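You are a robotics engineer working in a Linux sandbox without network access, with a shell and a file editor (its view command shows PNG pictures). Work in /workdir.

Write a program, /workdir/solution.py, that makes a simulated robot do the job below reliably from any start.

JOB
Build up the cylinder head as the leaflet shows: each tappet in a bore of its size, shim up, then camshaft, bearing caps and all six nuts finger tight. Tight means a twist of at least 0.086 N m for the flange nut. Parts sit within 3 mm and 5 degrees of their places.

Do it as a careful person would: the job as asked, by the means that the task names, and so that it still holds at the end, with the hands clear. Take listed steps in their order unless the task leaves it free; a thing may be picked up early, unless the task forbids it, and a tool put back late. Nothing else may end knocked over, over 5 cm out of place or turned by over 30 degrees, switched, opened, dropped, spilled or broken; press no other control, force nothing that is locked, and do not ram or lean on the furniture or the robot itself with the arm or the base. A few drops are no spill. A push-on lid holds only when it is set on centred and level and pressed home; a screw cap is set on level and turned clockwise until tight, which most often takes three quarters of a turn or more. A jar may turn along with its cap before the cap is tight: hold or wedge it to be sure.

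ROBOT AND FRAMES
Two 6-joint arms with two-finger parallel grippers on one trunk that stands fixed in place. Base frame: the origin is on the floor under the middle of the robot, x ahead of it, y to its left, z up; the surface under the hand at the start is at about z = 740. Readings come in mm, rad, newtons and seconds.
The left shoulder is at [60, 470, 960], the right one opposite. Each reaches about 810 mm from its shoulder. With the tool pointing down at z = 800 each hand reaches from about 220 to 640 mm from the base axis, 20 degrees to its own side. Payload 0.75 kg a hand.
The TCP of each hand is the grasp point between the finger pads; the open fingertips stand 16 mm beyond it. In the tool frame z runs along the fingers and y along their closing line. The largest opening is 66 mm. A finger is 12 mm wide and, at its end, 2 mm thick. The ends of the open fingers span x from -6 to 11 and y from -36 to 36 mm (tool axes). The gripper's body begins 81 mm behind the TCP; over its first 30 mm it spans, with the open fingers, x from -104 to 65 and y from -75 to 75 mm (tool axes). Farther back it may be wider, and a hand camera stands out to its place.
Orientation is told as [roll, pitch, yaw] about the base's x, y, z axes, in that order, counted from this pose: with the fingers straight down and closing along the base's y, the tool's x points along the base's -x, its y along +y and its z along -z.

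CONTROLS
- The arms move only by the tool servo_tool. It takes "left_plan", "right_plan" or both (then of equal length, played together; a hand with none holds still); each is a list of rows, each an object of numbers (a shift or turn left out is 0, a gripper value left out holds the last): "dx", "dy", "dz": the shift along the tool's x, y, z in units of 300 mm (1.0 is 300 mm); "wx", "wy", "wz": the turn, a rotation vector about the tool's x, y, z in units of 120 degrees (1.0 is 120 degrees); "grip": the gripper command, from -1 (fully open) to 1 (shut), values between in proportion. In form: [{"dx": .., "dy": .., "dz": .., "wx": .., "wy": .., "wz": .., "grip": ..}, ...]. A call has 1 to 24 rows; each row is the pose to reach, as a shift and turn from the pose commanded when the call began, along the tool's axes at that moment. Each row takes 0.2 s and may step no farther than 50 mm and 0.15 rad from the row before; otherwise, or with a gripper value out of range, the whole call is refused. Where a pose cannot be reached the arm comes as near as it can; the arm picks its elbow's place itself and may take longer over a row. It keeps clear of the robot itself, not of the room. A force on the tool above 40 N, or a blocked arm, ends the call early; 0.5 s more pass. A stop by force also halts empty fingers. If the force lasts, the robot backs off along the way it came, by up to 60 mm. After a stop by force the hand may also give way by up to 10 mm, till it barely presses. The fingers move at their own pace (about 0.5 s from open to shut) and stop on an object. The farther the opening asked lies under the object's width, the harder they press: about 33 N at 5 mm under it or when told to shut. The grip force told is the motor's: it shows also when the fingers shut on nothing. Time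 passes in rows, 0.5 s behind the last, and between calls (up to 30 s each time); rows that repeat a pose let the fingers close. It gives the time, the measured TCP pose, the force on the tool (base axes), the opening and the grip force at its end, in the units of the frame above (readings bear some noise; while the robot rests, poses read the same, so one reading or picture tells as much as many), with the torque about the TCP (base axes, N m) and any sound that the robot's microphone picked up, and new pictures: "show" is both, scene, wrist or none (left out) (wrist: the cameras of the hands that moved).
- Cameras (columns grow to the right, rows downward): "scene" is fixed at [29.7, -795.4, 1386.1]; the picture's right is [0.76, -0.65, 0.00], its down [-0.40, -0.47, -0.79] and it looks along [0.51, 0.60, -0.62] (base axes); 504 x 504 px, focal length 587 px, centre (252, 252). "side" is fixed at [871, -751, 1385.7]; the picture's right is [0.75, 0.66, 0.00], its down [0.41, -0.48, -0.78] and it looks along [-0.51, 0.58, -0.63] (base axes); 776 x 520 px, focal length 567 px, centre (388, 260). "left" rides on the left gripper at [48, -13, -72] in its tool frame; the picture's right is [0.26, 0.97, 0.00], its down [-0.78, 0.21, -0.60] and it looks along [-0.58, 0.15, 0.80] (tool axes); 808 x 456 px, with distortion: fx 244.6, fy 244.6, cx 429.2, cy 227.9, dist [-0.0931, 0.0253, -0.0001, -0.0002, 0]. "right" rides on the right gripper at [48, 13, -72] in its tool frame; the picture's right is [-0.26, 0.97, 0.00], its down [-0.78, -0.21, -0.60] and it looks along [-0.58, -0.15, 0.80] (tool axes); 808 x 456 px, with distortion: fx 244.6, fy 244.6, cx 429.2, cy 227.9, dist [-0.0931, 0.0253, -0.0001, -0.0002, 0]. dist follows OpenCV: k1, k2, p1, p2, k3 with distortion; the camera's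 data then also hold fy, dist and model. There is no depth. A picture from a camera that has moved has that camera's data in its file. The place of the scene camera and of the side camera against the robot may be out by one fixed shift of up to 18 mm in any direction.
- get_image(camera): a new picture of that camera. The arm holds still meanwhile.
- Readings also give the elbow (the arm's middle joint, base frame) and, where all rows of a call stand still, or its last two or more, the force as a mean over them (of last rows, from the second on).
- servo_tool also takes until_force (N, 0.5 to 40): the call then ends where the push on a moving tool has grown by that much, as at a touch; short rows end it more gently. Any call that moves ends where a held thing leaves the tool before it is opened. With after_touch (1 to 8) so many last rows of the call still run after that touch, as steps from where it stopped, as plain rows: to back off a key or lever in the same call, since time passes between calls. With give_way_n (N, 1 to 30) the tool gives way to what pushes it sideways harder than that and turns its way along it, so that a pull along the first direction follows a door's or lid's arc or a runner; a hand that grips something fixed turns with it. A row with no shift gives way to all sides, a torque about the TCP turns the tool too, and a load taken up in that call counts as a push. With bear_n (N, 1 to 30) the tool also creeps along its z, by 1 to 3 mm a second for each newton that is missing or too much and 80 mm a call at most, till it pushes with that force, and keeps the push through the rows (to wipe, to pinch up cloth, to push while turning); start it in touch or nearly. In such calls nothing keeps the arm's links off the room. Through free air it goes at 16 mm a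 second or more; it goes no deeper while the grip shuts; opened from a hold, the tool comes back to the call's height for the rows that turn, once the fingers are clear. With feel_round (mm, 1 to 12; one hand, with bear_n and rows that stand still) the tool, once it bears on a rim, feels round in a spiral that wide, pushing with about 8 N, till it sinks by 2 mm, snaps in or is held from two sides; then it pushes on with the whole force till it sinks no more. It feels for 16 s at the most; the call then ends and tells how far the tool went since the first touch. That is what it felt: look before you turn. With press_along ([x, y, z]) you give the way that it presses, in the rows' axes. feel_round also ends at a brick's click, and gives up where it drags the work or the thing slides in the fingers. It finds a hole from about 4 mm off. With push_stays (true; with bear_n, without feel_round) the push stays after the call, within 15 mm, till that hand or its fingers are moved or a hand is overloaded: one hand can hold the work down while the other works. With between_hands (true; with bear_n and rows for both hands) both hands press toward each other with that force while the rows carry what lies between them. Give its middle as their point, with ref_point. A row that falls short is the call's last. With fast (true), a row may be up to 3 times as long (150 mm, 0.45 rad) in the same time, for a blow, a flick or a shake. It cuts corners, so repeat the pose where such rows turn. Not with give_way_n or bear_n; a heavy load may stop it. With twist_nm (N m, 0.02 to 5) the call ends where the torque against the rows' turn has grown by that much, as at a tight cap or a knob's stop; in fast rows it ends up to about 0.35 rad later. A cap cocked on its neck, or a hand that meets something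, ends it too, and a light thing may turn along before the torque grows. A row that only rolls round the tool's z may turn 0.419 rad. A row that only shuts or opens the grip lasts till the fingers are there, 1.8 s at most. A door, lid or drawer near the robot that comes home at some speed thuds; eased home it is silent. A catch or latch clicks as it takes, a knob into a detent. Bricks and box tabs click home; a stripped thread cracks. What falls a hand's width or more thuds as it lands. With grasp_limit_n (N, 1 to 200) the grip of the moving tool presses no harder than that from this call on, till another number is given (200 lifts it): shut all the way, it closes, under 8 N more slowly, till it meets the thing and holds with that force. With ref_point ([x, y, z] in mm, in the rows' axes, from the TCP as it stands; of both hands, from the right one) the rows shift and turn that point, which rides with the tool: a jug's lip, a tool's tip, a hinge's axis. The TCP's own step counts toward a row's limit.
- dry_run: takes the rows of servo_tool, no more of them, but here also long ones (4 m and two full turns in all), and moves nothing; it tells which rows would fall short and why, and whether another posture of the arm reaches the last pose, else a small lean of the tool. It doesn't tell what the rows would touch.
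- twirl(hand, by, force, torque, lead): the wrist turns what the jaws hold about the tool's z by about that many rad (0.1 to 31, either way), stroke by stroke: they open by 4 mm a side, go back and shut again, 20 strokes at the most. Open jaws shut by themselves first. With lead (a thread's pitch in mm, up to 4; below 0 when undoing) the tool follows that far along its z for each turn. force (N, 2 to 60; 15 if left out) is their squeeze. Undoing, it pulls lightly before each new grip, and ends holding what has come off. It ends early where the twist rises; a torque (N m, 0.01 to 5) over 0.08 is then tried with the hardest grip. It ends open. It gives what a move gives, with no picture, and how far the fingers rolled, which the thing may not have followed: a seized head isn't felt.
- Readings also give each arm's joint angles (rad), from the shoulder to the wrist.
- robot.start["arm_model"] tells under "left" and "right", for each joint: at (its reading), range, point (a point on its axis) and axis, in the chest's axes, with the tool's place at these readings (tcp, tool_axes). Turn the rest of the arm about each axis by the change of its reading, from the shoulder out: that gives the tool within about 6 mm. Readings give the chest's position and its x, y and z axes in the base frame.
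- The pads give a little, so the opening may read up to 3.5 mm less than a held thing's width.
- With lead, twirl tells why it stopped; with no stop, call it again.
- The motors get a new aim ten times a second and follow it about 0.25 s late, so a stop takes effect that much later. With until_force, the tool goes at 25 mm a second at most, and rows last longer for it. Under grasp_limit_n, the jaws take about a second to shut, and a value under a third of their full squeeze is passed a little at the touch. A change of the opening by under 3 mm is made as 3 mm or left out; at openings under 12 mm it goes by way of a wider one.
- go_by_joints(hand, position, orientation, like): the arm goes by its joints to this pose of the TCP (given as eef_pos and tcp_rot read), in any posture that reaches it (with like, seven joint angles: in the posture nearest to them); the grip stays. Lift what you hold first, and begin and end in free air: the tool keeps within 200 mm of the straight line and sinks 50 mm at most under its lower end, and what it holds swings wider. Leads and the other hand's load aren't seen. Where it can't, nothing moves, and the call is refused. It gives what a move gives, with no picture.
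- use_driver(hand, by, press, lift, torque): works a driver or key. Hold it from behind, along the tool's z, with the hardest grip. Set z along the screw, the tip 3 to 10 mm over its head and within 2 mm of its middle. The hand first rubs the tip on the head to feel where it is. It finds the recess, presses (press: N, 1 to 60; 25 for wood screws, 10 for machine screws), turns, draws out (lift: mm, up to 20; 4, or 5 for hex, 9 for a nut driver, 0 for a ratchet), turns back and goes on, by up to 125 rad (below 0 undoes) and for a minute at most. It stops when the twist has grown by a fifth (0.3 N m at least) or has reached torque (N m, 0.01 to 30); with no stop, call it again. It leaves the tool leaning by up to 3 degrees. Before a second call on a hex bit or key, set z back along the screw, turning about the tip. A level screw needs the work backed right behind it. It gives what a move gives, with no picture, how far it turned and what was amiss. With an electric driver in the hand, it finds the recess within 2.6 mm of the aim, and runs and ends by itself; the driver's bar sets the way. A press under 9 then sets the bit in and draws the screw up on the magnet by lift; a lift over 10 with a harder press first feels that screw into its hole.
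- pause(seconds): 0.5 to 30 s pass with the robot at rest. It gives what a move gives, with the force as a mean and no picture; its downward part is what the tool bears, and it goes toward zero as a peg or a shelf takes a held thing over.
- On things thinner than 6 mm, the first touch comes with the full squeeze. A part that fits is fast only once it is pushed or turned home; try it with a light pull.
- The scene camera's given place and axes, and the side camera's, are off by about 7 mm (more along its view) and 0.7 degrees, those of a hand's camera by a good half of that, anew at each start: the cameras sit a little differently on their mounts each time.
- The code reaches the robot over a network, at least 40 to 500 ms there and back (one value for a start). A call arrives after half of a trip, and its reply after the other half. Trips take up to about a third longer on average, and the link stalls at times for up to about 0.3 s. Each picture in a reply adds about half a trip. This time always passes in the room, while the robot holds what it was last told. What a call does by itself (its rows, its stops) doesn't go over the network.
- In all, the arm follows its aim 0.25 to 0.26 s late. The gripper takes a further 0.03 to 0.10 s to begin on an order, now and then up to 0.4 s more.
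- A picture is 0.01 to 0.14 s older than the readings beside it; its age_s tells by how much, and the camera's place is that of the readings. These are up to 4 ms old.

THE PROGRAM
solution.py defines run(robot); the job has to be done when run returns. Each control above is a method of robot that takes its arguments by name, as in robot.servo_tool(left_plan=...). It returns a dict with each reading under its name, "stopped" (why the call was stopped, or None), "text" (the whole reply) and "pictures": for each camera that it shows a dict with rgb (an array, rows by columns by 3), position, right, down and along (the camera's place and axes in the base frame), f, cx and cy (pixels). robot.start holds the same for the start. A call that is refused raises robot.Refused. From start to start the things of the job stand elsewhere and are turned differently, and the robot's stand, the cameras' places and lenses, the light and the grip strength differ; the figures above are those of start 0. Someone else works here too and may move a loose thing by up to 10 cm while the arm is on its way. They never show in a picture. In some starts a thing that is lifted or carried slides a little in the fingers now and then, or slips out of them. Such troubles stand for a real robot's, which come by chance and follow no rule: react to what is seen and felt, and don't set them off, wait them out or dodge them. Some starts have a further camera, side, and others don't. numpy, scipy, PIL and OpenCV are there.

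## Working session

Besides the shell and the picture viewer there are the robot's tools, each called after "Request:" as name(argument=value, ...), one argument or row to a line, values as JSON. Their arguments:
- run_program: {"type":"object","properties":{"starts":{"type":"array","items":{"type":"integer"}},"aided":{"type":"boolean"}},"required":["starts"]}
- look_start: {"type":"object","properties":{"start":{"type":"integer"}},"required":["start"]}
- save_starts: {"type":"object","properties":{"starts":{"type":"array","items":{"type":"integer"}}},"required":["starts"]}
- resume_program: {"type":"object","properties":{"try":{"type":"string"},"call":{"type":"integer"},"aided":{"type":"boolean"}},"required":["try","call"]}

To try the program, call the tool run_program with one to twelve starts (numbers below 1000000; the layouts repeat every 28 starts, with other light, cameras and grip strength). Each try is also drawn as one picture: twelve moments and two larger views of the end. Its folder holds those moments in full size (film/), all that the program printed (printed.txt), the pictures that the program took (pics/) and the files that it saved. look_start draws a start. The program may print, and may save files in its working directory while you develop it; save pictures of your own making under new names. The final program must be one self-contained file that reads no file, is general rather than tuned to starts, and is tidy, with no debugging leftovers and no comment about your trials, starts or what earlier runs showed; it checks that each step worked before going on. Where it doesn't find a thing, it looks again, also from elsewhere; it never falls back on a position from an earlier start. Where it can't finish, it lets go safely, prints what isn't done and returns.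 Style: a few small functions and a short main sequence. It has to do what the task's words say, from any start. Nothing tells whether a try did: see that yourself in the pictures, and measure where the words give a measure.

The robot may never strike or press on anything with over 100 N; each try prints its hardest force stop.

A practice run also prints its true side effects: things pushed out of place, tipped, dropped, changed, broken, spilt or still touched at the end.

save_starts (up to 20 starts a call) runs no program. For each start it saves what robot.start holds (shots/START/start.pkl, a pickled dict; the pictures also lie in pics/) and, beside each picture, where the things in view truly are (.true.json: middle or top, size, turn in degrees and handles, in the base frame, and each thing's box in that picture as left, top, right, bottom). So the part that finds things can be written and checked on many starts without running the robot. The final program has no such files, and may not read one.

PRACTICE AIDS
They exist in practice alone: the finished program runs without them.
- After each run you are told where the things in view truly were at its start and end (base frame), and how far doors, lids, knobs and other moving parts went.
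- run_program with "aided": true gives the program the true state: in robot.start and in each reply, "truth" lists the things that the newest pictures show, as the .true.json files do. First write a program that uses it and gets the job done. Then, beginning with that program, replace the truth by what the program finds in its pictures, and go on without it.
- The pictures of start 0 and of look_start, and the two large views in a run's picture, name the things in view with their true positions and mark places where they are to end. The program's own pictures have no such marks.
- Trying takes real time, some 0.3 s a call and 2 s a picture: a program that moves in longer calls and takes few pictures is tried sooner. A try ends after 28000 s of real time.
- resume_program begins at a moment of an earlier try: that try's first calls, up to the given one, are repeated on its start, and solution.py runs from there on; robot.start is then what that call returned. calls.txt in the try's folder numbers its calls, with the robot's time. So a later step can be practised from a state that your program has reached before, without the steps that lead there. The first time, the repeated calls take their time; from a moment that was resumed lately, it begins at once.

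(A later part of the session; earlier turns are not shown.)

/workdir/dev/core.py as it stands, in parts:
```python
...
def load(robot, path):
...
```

Request:
run_program(
  starts=[196,197,199,202,203,205,207,208,212,214,217,220],
)

```text
start 196: the program ran to its end; ended at 2946 s after 1326 calls; force stops 0; side effects: none; picture: runs/047_start196/film.png
truly, at the start (base frame, mm): large tappet middle [434.0, 218.0, 757.0], turned -73.0 degrees; small tappet middle [455.0, 152.0, 757.0], turned -73.0 degrees; large tappet middle [396.0, 133.0, 757.0], turned -73.0 degrees; small tappet middle [493.0, 237.0, 757.0], turned -73.0 degrees; large tappet middle [375.0, 200.0, 757.0], turned -73.0 degrees; small tappet middle [514.0, 170.0, 757.0], turned -73.0 degrees; camshaft middle [334.0, -122.0, 780.0], turned -93.0 degrees; bearing cap middle [611.0, -399.0, 754.0], turned -104.0 degrees; bearing cap middle [597.0, -455.0, 754.0], turned -104.0 degrees; bearing cap middle [583.0, -511.0, 754.0], turned -104.0 degrees; flange nut middle [534.0, -379.0, 750.0], turned -104.0 degrees; flange nut middle [490.0, -368.0, 750.0], turned -104.0 degrees; flange nut middle [520.0, -436.0, 750.0], turned -104.0 degrees; flange nut middle [475.0, -424.0, 750.0], turned -104.0 degrees; flange nut middle [506.0, -492.0, 750.0], turned -104.0 degrees; flange nut middle [461.0, -481.0, 750.0], turned -104.0 degrees
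truly, at the end (base frame, mm): large tappet middle [500.0, -134.0, 811.0], turned 21.0 degrees; small tappet middle [500.0, -278.0, 811.0], turned -15.0 degrees; large tappet middle [500.0, -42.0, 811.0], turned -145.0 degrees; small tappet middle [500.0, -94.0, 811.0], turned -37.0 degrees; large tappet middle [500.0, -226.0, 811.0], turned 14.0 degrees; small tappet middle [500.0, -186.0, 811.0], turned -55.0 degrees; camshaft middle [500.0, -142.0, 842.0], turned -90.0 degrees; bearing cap middle [500.0, -252.0, 852.0], turned -90.0 degrees; bearing cap middle [500.0, -161.0, 852.0], turned -90.0 degrees; bearing cap middle [500.0, -68.0, 852.0], turned -90.0 degrees; flange nut middle [523.0, -160.0, 868.0], turned -115.0 degrees; flange nut middle [523.0, -252.0, 868.0], turned -26.0 degrees; flange nut middle [477.0, -252.0, 868.0], turned 146.0 degrees; flange nut middle [523.0, -68.0, 868.0], turned -167.0 degrees; flange nut middle [477.0, -68.0, 868.0], turned -176.0 degrees; flange nut middle [477.0, -160.0, 868.0], turned 54.0 degrees

start 197: the program ran to its end; ended at 2434 s after 1121 calls; force stops 0; side effects: none; picture: runs/047_start197/film.png
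truly, at the start (base frame, mm): large tappet middle [408.0, 280.0, 757.0], turned -100.0 degrees; small tappet middle [396.0, 211.0, 757.0], turned -100.0 degrees; large tappet middle [335.0, 222.0, 757.0], turned -100.0 degrees; small tappet middle [469.0, 269.0, 757.0], turned -100.0 degrees; large tappet middle [347.0, 291.0, 757.0], turned -100.0 degrees; small tappet middle [457.0, 200.0, 757.0], turned -100.0 degrees; camshaft middle [543.0, -148.0, 763.0], turned -94.0 degrees; bearing cap middle [450.0, -435.0, 754.0], turned -118.0 degrees; bearing cap middle [422.0, -486.0, 754.0], turned -118.0 degrees; bearing cap middle [395.0, -537.0, 754.0], turned -118.0 degrees; flange nut middle [380.0, -397.0, 750.0], turned -118.0 degrees; flange nut middle [340.0, -375.0, 750.0], turned -118.0 degrees; flange nut middle [353.0, -448.0, 750.0], turned -118.0 degrees; flange nut middle [312.0, -426.0, 750.0], turned -118.0 degrees; flange nut middle [325.0, -499.0, 750.0], turned -118.0 degrees; flange nut middle [285.0, -478.0, 750.0], turned -118.0 degrees
truly, at the end (base frame, mm): large tappet middle [400.0, -84.0, 811.0], turned 120.0 degrees; small tappet middle [400.0, -136.0, 811.0], turned -10.0 degrees; large tappet middle [400.0, -176.0, 811.0], turned -114.0 degrees; small tappet middle [400.0, -44.0, 811.0], turned -70.0 degrees; large tappet middle [400.0, 8.0, 811.0], turned 19.0 degrees; small tappet middle [400.0, -228.0, 811.0], turned 144.0 degrees; camshaft middle [400.0, -91.0, 842.0], turned -90.0 degrees; bearing cap middle [400.0, -202.0, 852.0], turned -90.0 degrees; bearing cap middle [400.0, -110.0, 852.0], turned -90.0 degrees; bearing cap middle [399.0, -18.0, 852.0], turned 90.0 degrees; flange nut middle [423.0, -110.0, 868.0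], turned 149.0 degrees; flange nut middle [423.0, -202.0, 868.0], turned -32.0 degrees; flange nut middle [377.0, -202.0, 868.0], turned -40.0 degrees; flange nut middle [423.0, -18.0, 868.0], turned 112.0 degrees; flange nut middle [377.0, -18.0, 868.0], turned 29.0 degrees; flange nut middle [377.0, -110.0, 868.0], turned 80.0 degrees

start 199: the program ran to its end; ended at 1351 s after 664 calls; force stops 0; side effects: none; picture: runs/047_start199/film.png
truly, at the start (base frame, mm): large tappet middle [411.0, 238.0, 757.0], turned -75.0 degrees; small tappet middle [429.0, 170.0, 757.0], turned -75.0 degrees; large tappet middle [369.0, 154.0, 757.0], turned -75.0 degrees; small tappet middle [470.0, 254.0, 757.0], turned -75.0 degrees; large tappet middle [351.0, 222.0, 757.0], turned -75.0 degrees; small tappet middle [489.0, 187.0, 757.0], turned -75.0 degrees; camshaft middle [361.0, -143.0, 780.0], turned -92.0 degrees; bearing cap middle [500.0, -387.0, 754.0], turned -59.0 degrees; bearing cap middle [530.0, -437.0, 754.0], turned -59.0 degrees; bearing cap middle [560.0, -487.0, 754.0], turned -59.0 degrees; flange nut middle [432.0, -428.0, 750.0], turned -59.0 degrees; flange nut middle [393.0, -452.0, 750.0], turned -59.0 degrees; flange nut middle [462.0, -478.0, 750.0], turned -59.0 degrees; flange nut middle [423.0, -501.0, 750.0], turned -59.0 degrees; flange nut middle [492.0, -527.0, 750.0], turned -59.0 degrees; flange nut middle [453.0, -551.0, 750.0], turned -59.0 degrees
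truly, at the end (base frame, mm): large tappet middle [500.0, -84.0, 811.0], turned -179.0 degrees; small tappet middle [500.0, -228.0, 811.0], turned -160.0 degrees; large tappet middle [500.0, -176.0, 811.0], turned 159.0 degrees; small tappet middle [500.0, -136.0, 811.0], turned -178.0 degrees; large tappet middle [500.0, 8.0, 811.0], turned -7.0 degrees; small tappet middle [842.0, 399.0, 754.0], turned 40.0 degrees; camshaft middle [361.0, -143.0, 780.0], turned -92.0 degrees; bearing cap middle [500.0, -387.0, 754.0], turned -59.0 degrees; bearing cap middle [530.0, -437.0, 754.0], turned -59.0 degrees; bearing cap middle [560.0, -487.0, 754.0], turned -59.0 degrees; flange nut middle [432.0, -428.0, 750.0], turned -59.0 degrees; flange nut middle [393.0, -452.0, 750.0], turned -59.0 degrees; flange nut middle [462.0, -478.0, 750.0], turned -59.0 degrees; flange nut middle [423.0, -501.0, 750.0], turned -59.0 degrees; flange nut middle [492.0, -527.0, 750.0], turned -59.0 degrees; flange nut middle [453.0, -551.0, 750.0], turned -59.0 degrees
Stopped: a small tappet is nowhere to be seen. Not done: small tappet, camshaft, bearing cap, bearing cap, bearing cap, flange nut, flange nut, flange nut, flange nut, flange nut, flange nut

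start 202: the program ran to its end; ended at 2436 s after 1216 calls; force stops 0; side effects: none; picture: runs/047_start202/film.png
truly, at the start (base frame, mm): large tappet middle [633.0, 299.0, 757.0], turned -83.0 degrees; small tappet middle [642.0, 229.0, 757.0], turned -83.0 degrees; large tappet middle [581.0, 221.0, 757.0], turned -83.0 degrees; small tappet middle [695.0, 307.0, 757.0], turned -83.0 degrees; large tappet middle [572.0, 291.0, 757.0], turned -83.0 degrees; small tappet middle [704.0, 237.0, 757.0], turned -83.0 degrees; camshaft middle [374.0, -35.0, 780.0], turned -99.0 degrees; bearing cap middle [599.0, -361.0, 754.0], turned -99.0 degrees; bearing cap middle [591.0, -418.0, 754.0], turned -99.0 degrees; bearing cap middle [582.0, -476.0, 754.0], turned -99.0 degrees; flange nut middle [521.0, -349.0, 750.0], turned -99.0 degrees; flange nut middle [476.0, -342.0, 750.0], turned -99.0 degrees; flange nut middle [513.0, -406.0, 750.0], turned -99.0 degrees; flange nut middle [467.0, -400.0, 750.0], turned -99.0 degrees; flange nut middle [504.0, -464.0, 750.0], turned -99.0 degrees; flange nut middle [459.0, -457.0, 750.0], turned -99.0 degrees
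truly, at the end (base frame, mm): large tappet middle [550.0, 58.0, 811.0], turned -159.0 degrees; small tappet middle [550.0, -178.0, 811.0], turned -45.0 degrees; large tappet middle [550.0, -126.0, 811.0], turned -9.0 degrees; small tappet middle [550.0, 6.0, 811.0], turned -53.0 degrees; large tappet middle [550.0, -34.0, 811.0], turned -74.0 degrees; small tappet middle [550.0, -86.0, 811.0], turned -63.0 degrees; camshaft middle [550.0, -42.0, 842.0], turned -90.0 degrees; bearing cap middle [550.0, -153.0, 852.0], turned -90.0 degrees; bearing cap middle [550.0, -60.0, 852.0], turned -91.0 degrees; bearing cap middle [550.0, 31.0, 852.0], turned -90.0 degrees; flange nut middle [573.0, -152.0, 868.0], turned 0.0 degrees; flange nut middle [573.0, -60.0, 868.0], turned 10.0 degrees; flange nut middle [573.0, 32.0, 868.0], turned -118.0 degrees; flange nut middle [527.0, -152.0, 868.0], turned 170.0 degrees; flange nut middle [527.0, 32.0, 868.0], turned 10.0 degrees; flange nut middle [527.0, -60.0, 868.0], turned -179.0 degrees

start 203: the program ran to its end; ended at 2416 s after 1163 calls; force stops 0; side effects: none; picture: runs/047_start203/film.png
truly, at the start (base frame, mm): large tappet middle [388.0, 378.0, 757.0], turned -80.0 degrees; small tappet middle [401.0, 309.0, 757.0], turned -80.0 degrees; large tappet middle [340.0, 298.0, 757.0], turned -80.0 degrees; small tappet middle [449.0, 389.0, 757.0], turned -80.0 degrees; large tappet middle [327.0, 367.0, 757.0], turned -80.0 degrees; small tappet middle [462.0, 320.0, 757.0], turned -80.0 degrees; camshaft middle [365.0, 62.0, 780.0], turned -89.0 degrees; bearing cap middle [527.0, -175.0, 754.0], turned -72.0 degrees; bearing cap middle [546.0, -230.0, 754.0], turned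 -72.0 degrees; bearing cap middle [564.0, -285.0, 754.0], turned -72.0 degrees; flange nut middle [452.0, -200.0, 750.0], turned -72.0 degrees; flange nut middle [409.0, -215.0, 750.0], turned -72.0 degrees; flange nut middle [471.0, -255.0, 750.0], turned -72.0 degrees; flange nut middle [427.0, -270.0, 750.0], turned -72.0 degrees; flange nut middle [489.0, -310.0, 750.0], turned -72.0 degrees; flange nut middle [445.0, -325.0, 750.0], turned -72.0 degrees
truly, at the end (base frame, mm): large tappet middle [500.0, 66.0, 811.0], turned 30.0 degrees; small tappet middle [500.0, -78.0, 811.0], turned -139.0 degrees; large tappet middle [500.0, -26.0, 811.0], turned 23.0 degrees; small tappet middle [500.0, 106.0, 811.0], turned -105.0 degrees; large tappet middle [500.0, 158.0, 811.0], turned 30.0 degrees; small tappet middle [500.0, 14.0, 811.0], turned -142.0 degrees; camshaft middle [500.0, 58.0, 842.0], turned -90.0 degrees; bearing cap middle [500.0, -52.0, 852.0], turned -90.0 degrees; bearing cap middle [500.0, 39.0, 852.0], turned 90.0 degrees; bearing cap middle [500.0, 132.0, 852.0], turned 90.0 degrees; flange nut middle [523.0, -52.0, 868.0], turned 6.0 degrees; flange nut middle [523.0, 40.0, 868.0], turned 19.0 degrees; flange nut middle [523.0, 132.0, 868.0], turned -10.0 degrees; flange nut middle [477.0, -52.0, 868.0], turned 178.0 degrees; flange nut middle [477.0, 40.0, 868.0], turned -127.0 degrees; flange nut middle [477.0, 132.0, 868.0], turned 17.0 degrees

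start 205: the program ran to its end; ended at 2415 s after 1179 calls; force stops 0; side effects: none; picture: runs/047_start205/film.png
truly, at the start (base frame, mm): large tappet middle [499.0, 229.0, 757.0], turned -121.0 degrees; small tappet middle [463.0, 169.0, 757.0], turned -121.0 degrees; large tappet middle [409.0, 201.0, 757.0], turned -121.0 degrees; small tappet middle [552.0, 197.0, 757.0], turned -121.0 degrees; large tappet middle [446.0, 261.0, 757.0], turned -121.0 degrees; small tappet middle [516.0, 137.0, 757.0], turned -121.0 degrees; camshaft middle [274.0, -62.0, 780.0], turned -93.0 degrees; bearing cap middle [444.0, -397.0, 754.0], turned -103.0 degrees; bearing cap middle [431.0, -453.0, 754.0], turned -103.0 degrees; bearing cap middle [418.0, -510.0, 754.0], turned -103.0 degrees; flange nut middle [367.0, -379.0, 750.0], turned -103.0 degrees; flange nut middle [322.0, -369.0, 750.0], turned -103.0 degrees; flange nut middle [354.0, -436.0, 750.0], turned -103.0 degrees; flange nut middle [309.0, -425.0, 750.0], turned -103.0 degrees; flange nut middle [341.0, -492.0, 750.0], turned -103.0 degrees; flange nut middle [296.0, -482.0, 750.0], turned -103.0 degrees
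truly, at the end (base frame, mm): large tappet middle [450.0, -84.0, 811.0], turned 120.0 degrees; small tappet middle [450.0, -136.0, 811.0], turned 174.0 degrees; large tappet middle [450.0, -176.0, 811.0], turned -25.0 degrees; small tappet middle [450.0, -44.0, 811.0], turned -146.0 degrees; large tappet middle [450.0, 8.0, 811.0], turned -69.0 degrees; small tappet middle [450.0, -228.0, 811.0], turned -139.0 degrees; camshaft middle [450.0, -92.0, 842.0], turned -90.0 degrees; bearing cap middle [450.0, -202.0, 852.0], turned -91.0 degrees; bearing cap middle [450.0, -110.0, 852.0], turned 90.0 degrees; bearing cap middle [450.0, -19.0, 852.0], turned 90.0 degrees; flange nut middle [473.0, -202.0, 868.0], turned -31.0 degrees; flange nut middle [473.0, -110.0, 868.0], turned 28.0 degrees; flange nut middle [473.0, -18.0, 868.0], turned 108.0 degrees; flange nut middle [427.0, -202.0, 868.0], turned 20.0 degrees; flange nut middle [427.0, -110.0, 868.0], turned 64.0 degrees; flange nut middle [427.0, -18.0, 868.0], turned 170.0 degrees

start 207: the program ran to its end; ended at 2556 s after 1263 calls; force stops 0; side effects: none; picture: runs/047_start207/film.png
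truly, at the start (base frame, mm): large tappet middle [531.0, 259.0, 757.0], turned -71.0 degrees; small tappet middle [554.0, 193.0, 757.0], turned -71.0 degrees; large tappet middle [496.0, 173.0, 757.0], turned -71.0 degrees; small tappet middle [590.0, 279.0, 757.0], turned -71.0 degrees; large tappet middle [473.0, 239.0, 757.0], turned -71.0 degrees; small tappet middle [613.0, 213.0, 757.0], turned -71.0 degrees; camshaft middle [458.0, -117.0, 780.0], turned -91.0 degrees; bearing cap middle [628.0, -371.0, 754.0], turned -98.0 degrees; bearing cap middle [620.0, -429.0, 754.0], turned -98.0 degrees; bearing cap middle [612.0, -486.0, 754.0], turned -98.0 degrees; flange nut middle [550.0, -361.0, 750.0], turned -98.0 degrees; flange nut middle [504.0, -355.0, 750.0], turned -98.0 degrees; flange nut middle [542.0, -418.0, 750.0], turned -98.0 degrees; flange nut middle [496.0, -412.0, 750.0], turned -98.0 degrees; flange nut middle [534.0, -476.0, 750.0], turned -98.0 degrees; flange nut middle [488.0, -469.0, 750.0], turned -98.0 degrees
truly, at the end (base frame, mm): large tappet middle [600.0, 8.0, 811.0], turned -161.0 degrees; small tappet middle [600.0, -228.0, 811.0], turned 25.0 degrees; large tappet middle [600.0, -176.0, 811.0], turned 178.0 degrees; small tappet middle [600.0, -44.0, 811.0], turned -99.0 degrees; large tappet middle [600.0, -84.0, 811.0], turned -8.0 degrees; small tappet middle [600.0, -136.0, 811.0], turned 8.0 degrees; camshaft middle [600.0, -92.0, 842.0], turned -90.0 degrees; bearing cap middle [600.0, -203.0, 852.0], turned -90.0 degrees; bearing cap middle [600.0, -111.0, 852.0], turned -90.0 degrees; bearing cap middle [600.0, -19.0, 852.0], turned -90.0 degrees; flange nut middle [623.0, -202.0, 868.0], turned 2.0 degrees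; flange nut middle [623.0, -110.0, 868.0], turned 3.0 degrees; flange nut middle [623.0, -18.0, 868.0], turned 5.0 degrees; flange nut middle [577.0, -202.0, 868.0], turned 173.0 degrees; flange nut middle [577.0, -110.0, 868.0], turned 2.0 degrees; flange nut middle [577.0, -18.0, 868.0], turned -157.0 degrees

start 208: the program ran to its end; ended at 2813 s after 1282 calls; force stops 0; side effects: none; picture: runs/047_start208/film.png
truly, at the start (base frame, mm): large tappet middle [539.0, 359.0, 757.0], turned -70.0 degrees; small tappet middle [562.0, 293.0, 757.0], turned -70.0 degrees; large tappet middle [504.0, 272.0, 757.0], turned -70.0 degrees; small tappet middle [597.0, 379.0, 757.0], turned -70.0 degrees; large tappet middle [480.0, 338.0, 757.0], turned -70.0 degrees; small tappet middle [621.0, 313.0, 757.0], turned -70.0 degrees; camshaft middle [413.0, 6.0, 780.0], turned -95.0 degrees; bearing cap middle [681.0, -296.0, 754.0], turned -122.0 degrees; bearing cap middle [650.0, -345.0, 754.0], turned -122.0 degrees; bearing cap middle [619.0, -394.0, 754.0], turned -122.0 degrees; flange nut middle [615.0, -254.0, 750.0], turned -122.0 degrees; flange nut middle [576.0, -229.0, 750.0], turned -122.0 degrees; flange nut middle [584.0, -303.0, 750.0], turned -122.0 degrees; flange nut middle [545.0, -278.0, 750.0], turned -122.0 degrees; flange nut middle [553.0, -352.0, 750.0], turned -122.0 degrees; flange nut middle [514.0, -327.0, 750.0], turned -122.0 degrees
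truly, at the end (base frame, mm): large tappet middle [600.0, 108.0, 811.0], turned -54.0 degrees; small tappet middle [600.0, -128.0, 811.0], turned -89.0 degrees; large tappet middle [600.0, -76.0, 811.0], turned -6.0 degrees; small tappet middle [600.0, 56.0, 811.0], turned -46.0 degrees; large tappet middle [600.0, 16.0, 811.0], turned 174.0 degrees; small tappet middle [600.0, -36.0, 811.0], turned -12.0 degrees; camshaft middle [600.0, 8.0, 842.0], turned -90.0 degrees; bearing cap middle [600.0, -102.0, 852.0], turned -90.0 degrees; bearing cap middle [599.0, -11.0, 852.0], turned -90.0 degrees; bearing cap middle [600.0, 81.0, 852.0], turned 90.0 degrees; flange nut middle [623.0, -10.0, 868.0], turned 164.0 degrees; flange nut middle [623.0, -102.0, 868.0], turned 173.0 degrees; flange nut middle [577.0, -102.0, 868.0], turned -60.0 degrees; flange nut middle [623.0, 82.0, 868.0], turned -68.0 degrees; flange nut middle [577.0, 82.0, 868.0], turned -48.0 degrees; flange nut middle [577.0, -10.0, 868.0], turned 168.0 degrees

start 212: the program ran to its end; ended at 2258 s after 1107 calls; force stops 0; side effects: none; picture: runs/047_start212/film.png
truly, at the start (base frame, mm): large tappet middle [451.0, 213.0, 757.0], turned -72.0 degrees; small tappet middle [473.0, 147.0, 757.0], turned -72.0 degrees; large tappet middle [415.0, 127.0, 757.0], turned -72.0 degrees; small tappet middle [510.0, 233.0, 757.0], turned -72.0 degrees; large tappet middle [393.0, 194.0, 757.0], turned -72.0 degrees; small tappet middle [532.0, 166.0, 757.0], turned -72.0 degrees; camshaft middle [392.0, -115.0, 780.0], turned -86.0 degrees; bearing cap middle [533.0, -384.0, 754.0], turned -78.0 degrees; bearing cap middle [545.0, -441.0, 754.0], turned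 -78.0 degrees; bearing cap middle [557.0, -498.0, 754.0], turned -78.0 degrees; flange nut middle [456.0, -400.0, 750.0], turned -78.0 degrees; flange nut middle [411.0, -410.0, 750.0], turned -78.0 degrees; flange nut middle [468.0, -457.0, 750.0], turned -78.0 degrees; flange nut middle [423.0, -466.0, 750.0], turned -78.0 degrees; flange nut middle [479.0, -514.0, 750.0], turned -78.0 degrees; flange nut middle [434.0, -523.0, 750.0], turned -78.0 degrees
truly, at the end (base frame, mm): large tappet middle [550.0, -84.0, 811.0], turned -46.0 degrees; small tappet middle [550.0, -228.0, 811.0], turned -39.0 degrees; large tappet middle [550.0, -176.0, 811.0], turned -178.0 degrees; small tappet middle [550.0, -44.0, 811.0], turned -164.0 degrees; large tappet middle [550.0, 8.0, 811.0], turned -24.0 degrees; small tappet middle [550.0, -136.0, 811.0], turned -127.0 degrees; camshaft middle [550.0, -92.0, 842.0], turned -90.0 degrees; bearing cap middle [550.0, -203.0, 852.0], turned -90.0 degrees; bearing cap middle [550.0, -110.0, 852.0], turned -90.0 degrees; bearing cap middle [549.0, -19.0, 852.0], turned -90.0 degrees; flange nut middle [573.0, -202.0, 868.0], turned 61.0 degrees; flange nut middle [573.0, -110.0, 868.0], turned -149.0 degrees; flange nut middle [573.0, -18.0, 868.0], turned -120.0 degrees; flange nut middle [527.0, -202.0, 868.0], turned 150.0 degrees; flange nut middle [527.0, -110.0, 868.0], turned 60.0 degrees; flange nut middle [527.0, -18.0, 868.0], turned 60.0 degrees

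start 214: the program ran to its end; ended at 2568 s after 1217 calls; force stops 0; side effects: none; picture: runs/047_start214/film.png
truly, at the start (base frame, mm): large tappet middle [597.0, 357.0, 757.0], turned -121.0 degrees; small tappet middle [561.0, 297.0, 757.0], turned -121.0 degrees; large tappet middle [508.0, 329.0, 757.0], turned -121.0 degrees; small tappet middle [650.0, 325.0, 757.0], turned -121.0 degrees; large tappet middle [544.0, 389.0, 757.0], turned -121.0 degrees; small tappet middle [614.0, 265.0, 757.0], turned -121.0 degrees; camshaft middle [351.0, -32.0, 780.0], turned -89.0 degrees; bearing cap middle [631.0, -287.0, 754.0], turned -96.0 degrees; bearing cap middle [626.0, -345.0, 754.0], turned -96.0 degrees; bearing cap middle [620.0, -402.0, 754.0], turned -96.0 degrees; flange nut middle [553.0, -279.0, 750.0], turned -96.0 degrees; flange nut middle [507.0, -275.0, 750.0], turned -96.0 degrees; flange nut middle [547.0, -337.0, 750.0], turned -96.0 degrees; flange nut middle [501.0, -333.0, 750.0], turned -96.0 degrees; flange nut middle [541.0, -395.0, 750.0], turned -96.0 degrees; flange nut middle [496.0, -390.0, 750.0], turned -96.0 degrees
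truly, at the end (base frame, mm): large tappet middle [550.0, 16.0, 811.0], turned -126.0 degrees; small tappet middle [550.0, -36.0, 811.0], turned -135.0 degrees; large tappet middle [550.0, -76.0, 811.0], turned 137.0 degrees; small tappet middle [550.0, 56.0, 811.0], turned -166.0 degrees; large tappet middle [550.0, 108.0, 811.0], turned 120.0 degrees; small tappet middle [550.0, -128.0, 811.0], turned -91.0 degrees; camshaft middle [550.0, 9.0, 842.0], turned -90.0 degrees; bearing cap middle [550.0, -102.0, 852.0], turned -90.0 degrees; bearing cap middle [550.0, -10.0, 852.0], turned -90.0 degrees; bearing cap middle [550.0, 82.0, 852.0], turned 90.0 degrees; flange nut middle [573.0, -102.0, 868.0], turned -111.0 degrees; flange nut middle [573.0, -10.0, 868.0], turned -3.0 degrees; flange nut middle [573.0, 82.0, 868.0], turned -102.0 degrees; flange nut middle [527.0, -102.0, 868.0], turned -2.0 degrees; flange nut middle [527.0, 82.0, 868.0], turned -112.0 degrees; flange nut middle [527.0, -10.0, 868.0], turned -1.0 degrees

start 217: the program ran to its end; ended at 3097 s after 1415 calls; force stops 1, the hardest at 40 N; side effects: none; picture: runs/047_start217/film.png
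truly, at the start (base frame, mm): large tappet middle [633.0, 400.0, 757.0], turned -96.0 degrees; small tappet middle [625.0, 331.0, 757.0], turned -96.0 degrees; large tappet middle [564.0, 338.0, 757.0], turned -96.0 degrees; small tappet middle [695.0, 393.0, 757.0], turned -96.0 degrees; large tappet middle [572.0, 407.0, 757.0], turned -96.0 degrees; small tappet middle [687.0, 324.0, 757.0], turned -96.0 degrees; camshaft middle [464.0, 7.0, 780.0], turned -91.0 degrees; bearing cap middle [610.0, -254.0, 754.0], turned -101.0 degrees; bearing cap middle [599.0, -311.0, 754.0], turned -101.0 degrees; bearing cap middle [588.0, -368.0, 754.0], turned -101.0 degrees; flange nut middle [533.0, -239.0, 750.0], turned -101.0 degrees; flange nut middle [488.0, -230.0, 750.0], turned -101.0 degrees; flange nut middle [522.0, -296.0, 750.0], turned -101.0 degrees; flange nut middle [477.0, -287.0, 750.0], turned -101.0 degrees; flange nut middle [511.0, -353.0, 750.0], turned -101.0 degrees; flange nut middle [466.0, -344.0, 750.0], turned -101.0 degrees
truly, at the end (base frame, mm): large tappet middle [600.0, 66.0, 811.0], turned -116.0 degrees; small tappet middle [600.0, -78.0, 811.0], turned -31.0 degrees; large tappet middle [600.0, -26.0, 811.0], turned -94.0 degrees; small tappet middle [600.0, 106.0, 811.0], turned -121.0 degrees; large tappet middle [600.0, 158.0, 811.0], turned 154.0 degrees; small tappet middle [600.0, 14.0, 811.0], turned -151.0 degrees; camshaft middle [600.0, 59.0, 842.0], turned -90.0 degrees; bearing cap middle [600.0, -52.0, 852.0], turned -90.0 degrees; bearing cap middle [601.0, 40.0, 852.0], turned 90.0 degrees; bearing cap middle [601.0, 132.0, 852.0], turned 90.0 degrees; flange nut middle [623.0, -52.0, 868.0], turned -105.0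 degrees; flange nut middle [623.0, 40.0, 868.0], turned -78.0 degrees; flange nut middle [623.0, 132.0, 868.0], turned -66.0 degrees; flange nut middle [577.0, -52.0, 868.0], turned -180.0 degrees; flange nut middle [577.0, 40.0, 868.0], turned 1.0 degrees; flange nut middle [577.0, 132.0, 868.0], turned -128.0 degrees

start 220: the program ran to its end; ended at 2328 s after 1112 calls; force stops 0; side effects: none; picture: runs/047_start220/film.png
truly, at the start (base frame, mm): large tappet middle [446.0, 215.0, 757.0], turned -78.0 degrees; small tappet middle [461.0, 146.0, 757.0], turned -78.0 degrees; large tappet middle [400.0, 133.0, 757.0], turned -78.0 degrees; small tappet middle [507.0, 227.0, 757.0], turned -78.0 degrees; large tappet middle [386.0, 202.0, 757.0], turned -78.0 degrees; small tappet middle [521.0, 159.0, 757.0], turned -78.0 degrees; camshaft middle [284.0, -154.0, 780.0], turned -103.0 degrees; bearing cap middle [513.0, -390.0, 754.0], turned -95.0 degrees; bearing cap middle [508.0, -447.0, 754.0], turned -95.0 degrees; bearing cap middle [503.0, -505.0, 754.0], turned -95.0 degrees; flange nut middle [434.0, -383.0, 750.0], turned -95.0 degrees; flange nut middle [388.0, -379.0, 750.0], turned -95.0 degrees; flange nut middle [429.0, -440.0, 750.0], turned -95.0 degrees; flange nut middle [383.0, -436.0, 750.0], turned -95.0 degrees; flange nut middle [424.0, -498.0, 750.0], turned -95.0 degrees; flange nut middle [378.0, -494.0, 750.0], turned -95.0 degrees
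truly, at the end (base frame, mm): large tappet middle [450.0, -42.0, 811.0], turned -43.0 degrees; small tappet middle [450.0, -278.0, 811.0], turned -29.0 degrees; large tappet middle [450.0, -226.0, 811.0], turned 159.0 degrees; small tappet middle [450.0, -94.0, 811.0], turned -70.0 degrees; large tappet middle [450.0, -134.0, 811.0], turned 10.0 degrees; small tappet middle [450.0, -186.0, 811.0], turned -130.0 degrees; camshaft middle [450.0, -142.0, 842.0], turned -90.0 degrees; bearing cap middle [450.0, -253.0, 852.0], turned -90.0 degrees; bearing cap middle [450.0, -160.0, 852.0], turned -91.0 degrees; bearing cap middle [450.0, -68.0, 852.0], turned -90.0 degrees; flange nut middle [473.0, -252.0, 868.0], turned 29.0 degrees; flange nut middle [473.0, -160.0, 868.0], turned 57.0 degrees; flange nut middle [473.0, -68.0, 868.0], turned -171.0 degrees; flange nut middle [427.0, -252.0, 868.0], turned 18.0 degrees; flange nut middle [427.0, -68.0, 868.0], turned 167.0 degrees; flange nut middle [427.0, -160.0, 868.0], turned 18.0 degrees
```

```bash
cd /workdir; ls runs/047_start199 runs/047_start199/film; ls runs/047_start199/pics | wc -l; ls runs/047_start199/pics | tail -4; cat runs/047_start199/printed.txt; tail -3 runs/047_start199/calls.txt
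```

```text
runs/047_start199:
calls.txt
film
film.png
pics
printed.txt
solution.py

runs/047_start199/film:
00_0s.png
01_38s.png
02_102s.png
03_149s.png
04_208s.png
05_301s.png
06_462s.png
07_641s.png
08_799s.png
09_941s.png
10_1160s.png
11_1351s.png
444
718_right.json
718_right.png
720_right.json
720_right.png
Stopped: a small tappet is nowhere to be seen. Not done: small tappet, camshaft, bearing cap, bearing cap, bearing cap, flange nut, flange nut, flange nut, flange nut, flange nut, flange nut
662 1345.4 s servo_tool
663 1346.3 s servo_tool
664 1351.0 s servo_tool
```

View /workdir/runs/047_start199/film.png

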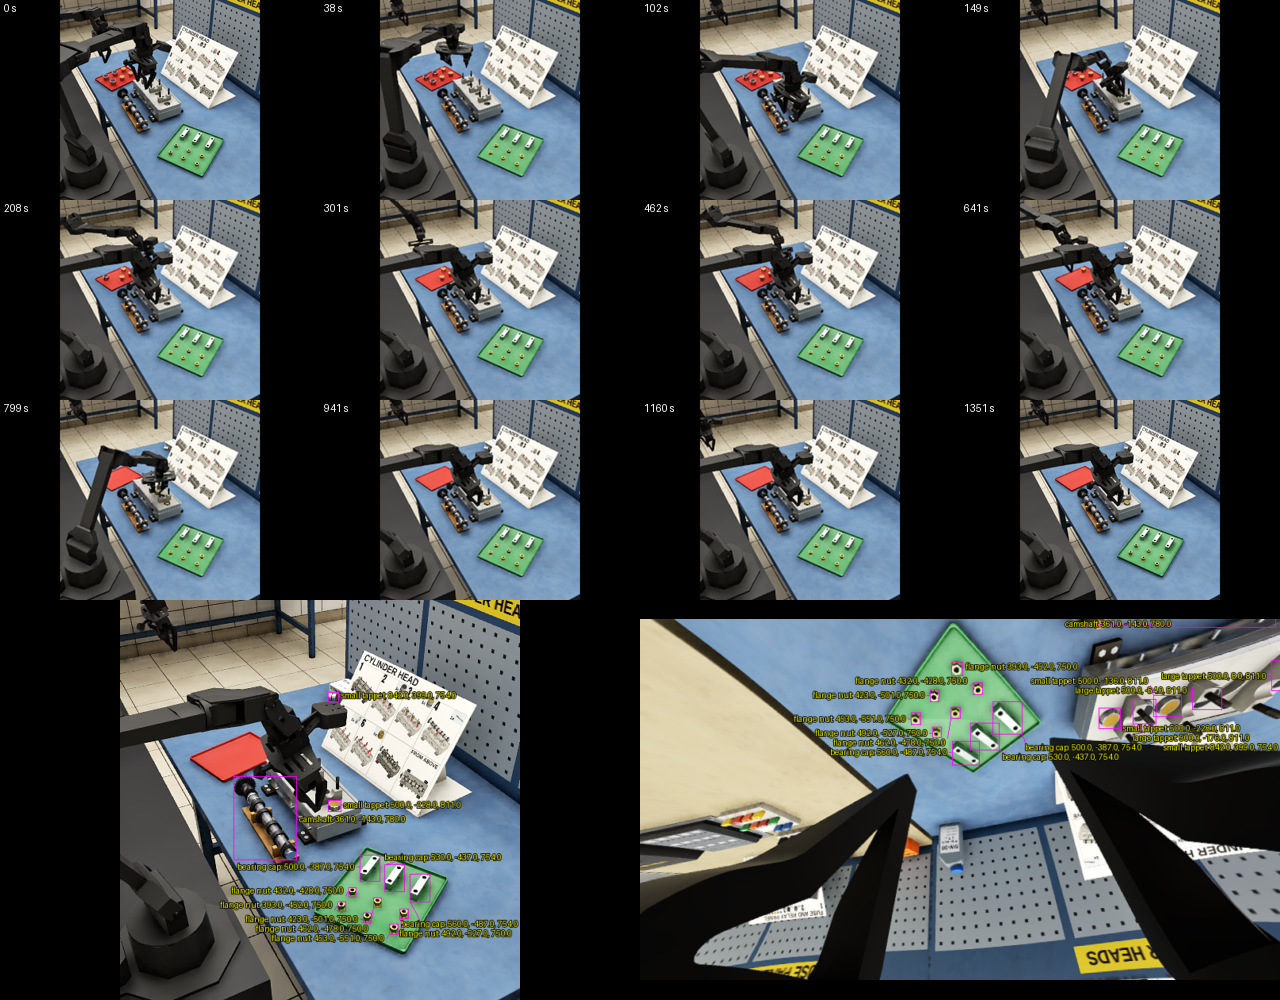

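```bash
cd /workdir && cat > tmp/b.py <<'E'
import glob,json,numpy as np
fs=sorted(glob.glob('runs/047_start199/pics/*.json'))
for f in fs[118:150]:
    d=json.load(open(f)); print(f.split('/')[-1],np.round(d['position']))
E
python3 tmp/b.py
```

```text
439_left.json [309. 454. 983.]
441_left.json [470. 122. 986.]
443_left.json [496. 326. 984.]
446_left.json [264. 299. 983.]
449_left.json [555. 260. 988.]
451_left.json [175.  67. 986.]
453_left.json [213. 461. 982.]
455_left.json [499. 159. 988.]
457_left.json [594. 327. 989.]
460_left.json [625. 445. 862.]
465_left.json [438. 202. 879.]
468_left.json [435. 203. 844.]
472_left.json [438. 202. 836.]
475_left.json [438. 201. 871.]
479_left.json [417.  59. 931.]
481_left.json [417.  58. 915.]
486_left.json [418.  57. 906.]
494_right.json [447. -53. 949.]
497_right.json [447. -54. 913.]
500_right.json [446. -53. 898.]
503_right.json [446. -53. 932.]
507_right.json [ 468. -201.  923.]
509_right.json [ 468. -201.  908.]
510_right.json [ 468. -201.  908.]
521_right.json [ 468. -199.  891.]
524_right.json [ 469. -199.  925.]
528_left.json [ 281.  417. 1020.]
531_left.json [394. 249. 986.]
533_left.json [376. 188. 987.]
535_left.json [448. 294. 985.]
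537_left.json [295. 263. 982.]
539_left.json [489. 180. 987.]
```

```bash
cd /workdir && cat > tmp/b.py <<'E'
import glob,json,numpy as np,cv2
fs=sorted(glob.glob('runs/047_start199/pics/*.json'))
ims=[]
for f in fs[104:122]:
    d=json.load(open(f)); print(f.split('/')[-1],np.round(d['position']))
for f in fs[108:117]:
    im=cv2.resize(cv2.imread(f[:-4]+'png'),None,fx=.5,fy=.5);cv2.putText(im,f.split('/')[-1],(5,15),0,.5,(0,255,255));ims.append(im)
cv2.imwrite('tmp/z.png',np.vstack([np.hstack(ims[i:i+3]) for i in range(0,9,3)]))
E
python3 tmp/b.py
```

```text
394_right.json [ 516. -219.  959.]
401_left.json [465. 250. 878.]
404_left.json [462. 251. 843.]
408_left.json [464. 250. 835.]
411_left.json [464. 249. 869.]
418_left.json [447. 295. 985.]
420_left.json [396. 252. 984.]
423_left.json [377. 188. 986.]
425_left.json [352. 297. 983.]
427_left.json [502. 246. 987.]
429_left.json [382.  35. 988.]
432_left.json [447.  79. 943.]
434_left.json [379. 394. 984.]
437_left.json [277.  49. 987.]
439_left.json [309. 454. 983.]
441_left.json [470. 122. 986.]
443_left.json [496. 326. 984.]
446_left.json [264. 299. 983.]
```

View /workdir/tmp/z.png

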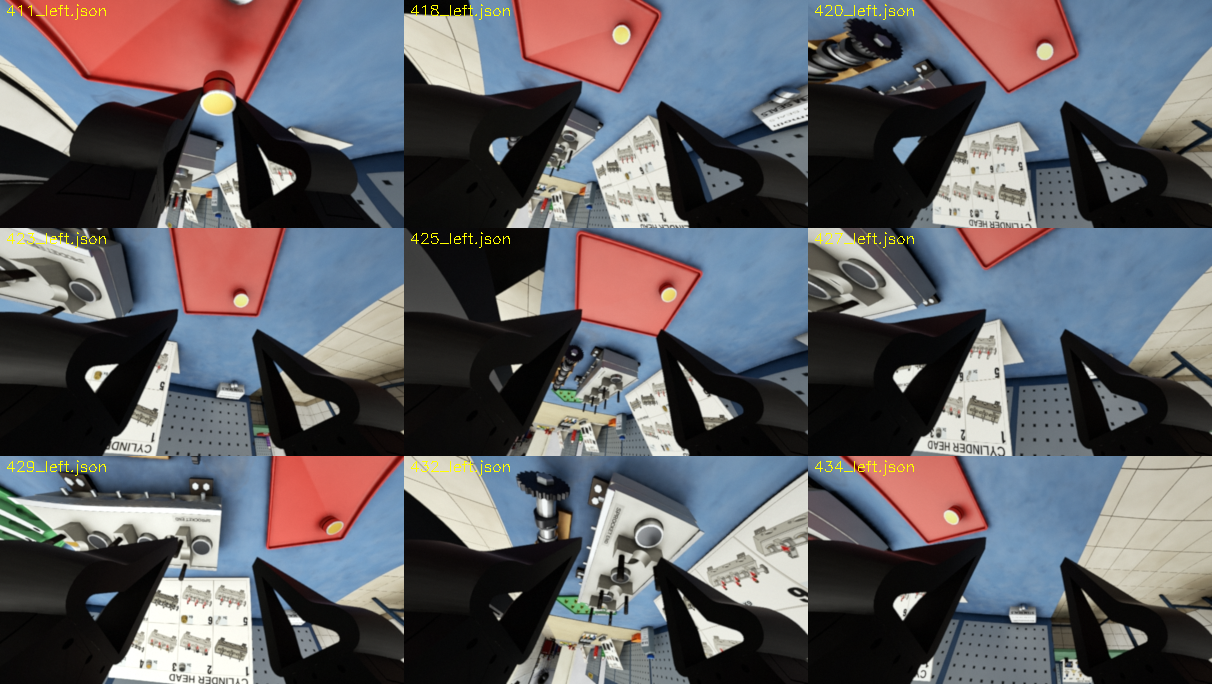

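```bash
cd /workdir && cat dev/p1.py | head -24; sed -n 14,112p src/1_geometry.py | grep -A3 "^def \(pointing\|raised\|backed\|lean\|heading\|apart\|spins\|upright\|nearest\)" | grep -v "^--\|^$"; grep -n "LOBES\|^BEAM\|^LEAFLET\|^BENCH\|^SADDLES" src/2_shapes.py; grep -A22 "^def gripper_points" src/2_shapes.py; grep -A18 "^def camshaft_shape" src/2_shapes.py; grep -A12 "^def cradle_shape" src/2_shapes.py
```

```text
from core import *
import os,pickle,sys,time,core
lay=pickle.load(open('/workdir/tmp/layouts2.pkl','rb'))
class FA(Arm):
    def __init__(s,side):
        s.side=side;s.way=1 if side=='left' else -1;s.shoulder=np.array([60.,470*s.way,960]);s.offsets=np.zeros(6);s.load=None;s.weight=0;s.handiest=np.array([400,400*s.way,742.])
def scene(s,dx=0):
    H,th=lay[s];H=upright([H[0,3]+dx,H[1,3],DECK],90*DEG if H.shape!=(4,4) else heading(H))
    S=Scene([FA('left'),FA('right')],H)
    for t in th:
        k=KIND[t['name']]
        if k is CAMSHAFT:
            F=upright(t['centre'],np.radians(t['yaw']+180))@shift(-20.2*X)@turn(np.radians({1:126,4:-33}.get(s,0))*X)
            S.cradle=upright([*F[:2,3],PLATE],heading(F)) if t['centre'][2]>775 else upright([H[0,3]-167,H[1,3]-10,PLATE],90*DEG)
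        else: F=upright([*t['centre'][:2],744],np.radians(t['yaw']))
        S.parts.append(Part(k,F));S.first_places.append((k,F))
    return S
def route(S,part,seat):
    txt=''
    try:
        for k in range(5):
            c,arm,h,stops,_=S.plan(part,seat);p=S.choose_stop(arm,part,h,[Stop(part.frame,0,0)]).frame@h.tool
            st=S.choose_stop(arm,part,h,stops);q=st.frame@h.tool
            txt+='%s%d'%(arm.side[0],tilt_of(h))
def nearest(points, centre):
    return sorted(points, key=lambda point: length(point - centre))
def spins(count):
    return np.array([turn(2 * np.pi * index / count * Z) for index in range(count)])
def apart(one, other):
    """By what angle and how far two poses differ."""
    return length(to_six(inverse(one) @ other).reshape(2, 3))
def heading(frame):
    return np.arctan2(frame[1, 0], frame[0, 0])
def lean(frame):
    return np.arccos(np.clip(frame[..., 2, 2], -1, 1))
def upright(position, yaw=0.0):
    return shift(position) @ turn(yaw * Z)
def raised(frame, height):
    return shift(height * Z) @ frame
def backed(tool, distance):
    """The tool moved upward, but square to its closing line, so that neither finger brushes what lies between."""
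    return shift(distance * unit(Z - tool[2, 1] * tool[:3, 1])) @ tool
def pointing(azimuth, tilt):
    """Tool axes with the fingers down, then swung out towards the azimuth by the tilt."""
    return turn(azimuth * Z) @ turn(-tilt * Y) @ DOWN
151:BENCH, PLATE, DECK = 740.0, 751.0, 814.0
152:SADDLES, STUD_SIDE, BORE_SIDE = (-92.0, 0.0, 92.0), 23.0, 26.1
154:LOBES = list(zip([saddle + way * BORE_SIDE for saddle in SADDLES for way in (-1, 1)], (0, 120, 120, -120, -120, 0)))
248:    for lobe, roll in LOBES:
294:BEAM, LEAFLET = slab_shape([-150, -650, BENCH], [185, 650, 842]), slab_shape([-220, -60, 0], [260, 0, 310])
def gripper_points(closed, opening):
    """Points on the skin of the hand, with the fingers anywhere between the two openings."""
    points = []
    for back in (0, 2, *range(5, 58, 4), 63, 69, 80):
        thin = -1.5 - 0.36 * min(back, 60), 7.8 + 0.21 * min(back, 60) + 8 * (48 < back < 70)
        wide = closed / 2 + 0.1 * back, opening / 2 + 2.3 + 0.41 * min(back, 48)
        ticks = [np.linspace(low, high, 2 + int((high - low) / 5)) for low, high in (thin, wide)]
        points += [(x, way * y, FINGERTIP - back) for x, y, way in itertools.product(*ticks, (-1, 1))
                   if x in thin or y in wide]
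    points += itertools.product((-20, -5, 10, 25), (-18, -6, 6, 18), [-69])
    points += itertools.product((-22, 25), np.linspace(-77, 77, 11), (-81, -100))
    points += itertools.product((-30, 30), (-35, 35), (-130, -165, -200))
    bumps = (47, -80), (57, -70), (66, -80), (57, -90), (35, -80), (-50, -112), (-75, -102), (-104, -90), (-124, -125)
    return np.array(points + [(x, y, z) for x, z in bumps for y in (-24, -8, 8, 24)])


HEAD = head_shape()
BEAM, LEAFLET = slab_shape([-150, -650, BENCH], [185, 650, 842]), slab_shape([-220, -60, 0], [260, 0, 310])

def camshaft_shape():
    """Origin in the middle journal, x towards the sprocket, the outer lobes' noses up."""
    shape = Shape(shade)
    shape.rod(-133.3 * X, 173.7 * X, 12, 0, (40, 0, 0))
    for lobe, roll in LOBES:
        nose = turn(roll * DEG * X)[:3, 2]
        for out, radius, count in ((0, 16.4, 10), (8.1, 11.7, 8), (16.3, 7, 6)):
            shape.rod((lobe - 6) * X + out * nose, (lobe + 6) * X + out * nose, radius, -1, (3, count, count))
        for way in (-1, 1):
            shape.ring((lobe + 6 * way) * X, 12, 1, 20, way * X)
    for collar in (81, 103):
        shape.rod((collar - 1.2) * X, (collar + 1.2) * X, 15.5, 0, (0, 10, 10))
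    shape.rod(159.5 * X, 164 * X, 28, -1, (2, 20, 20))
    return shape


def cradle_shape():
    """Origin in the middle of the plate's top."""
    shape, end, side = Shape(warmth), 114.5, 27.5
def cradle_shape():
    """Origin in the middle of the plate's top."""
    shape, end, side = Shape(warmth), 114.5, 27.5
    shape.box([-end, -side, BENCH - PLATE], [end, side, 0])
    for way, post in ((-1, -92), (1, 46)):
        shape.line([-end, way * side, 0], [end, way * side, 0], -way * Y, Z, 1, 36)
        shape.line([way * end, -side, 0], [way * end, side, 0], -way * X, Z, 1, 18)
        shape.box([post - 5.5, -25, 0], [post + 5.5, 25, 30])
    return shape


def slab_shape(corner, opposite):
    shape = Shape()
```

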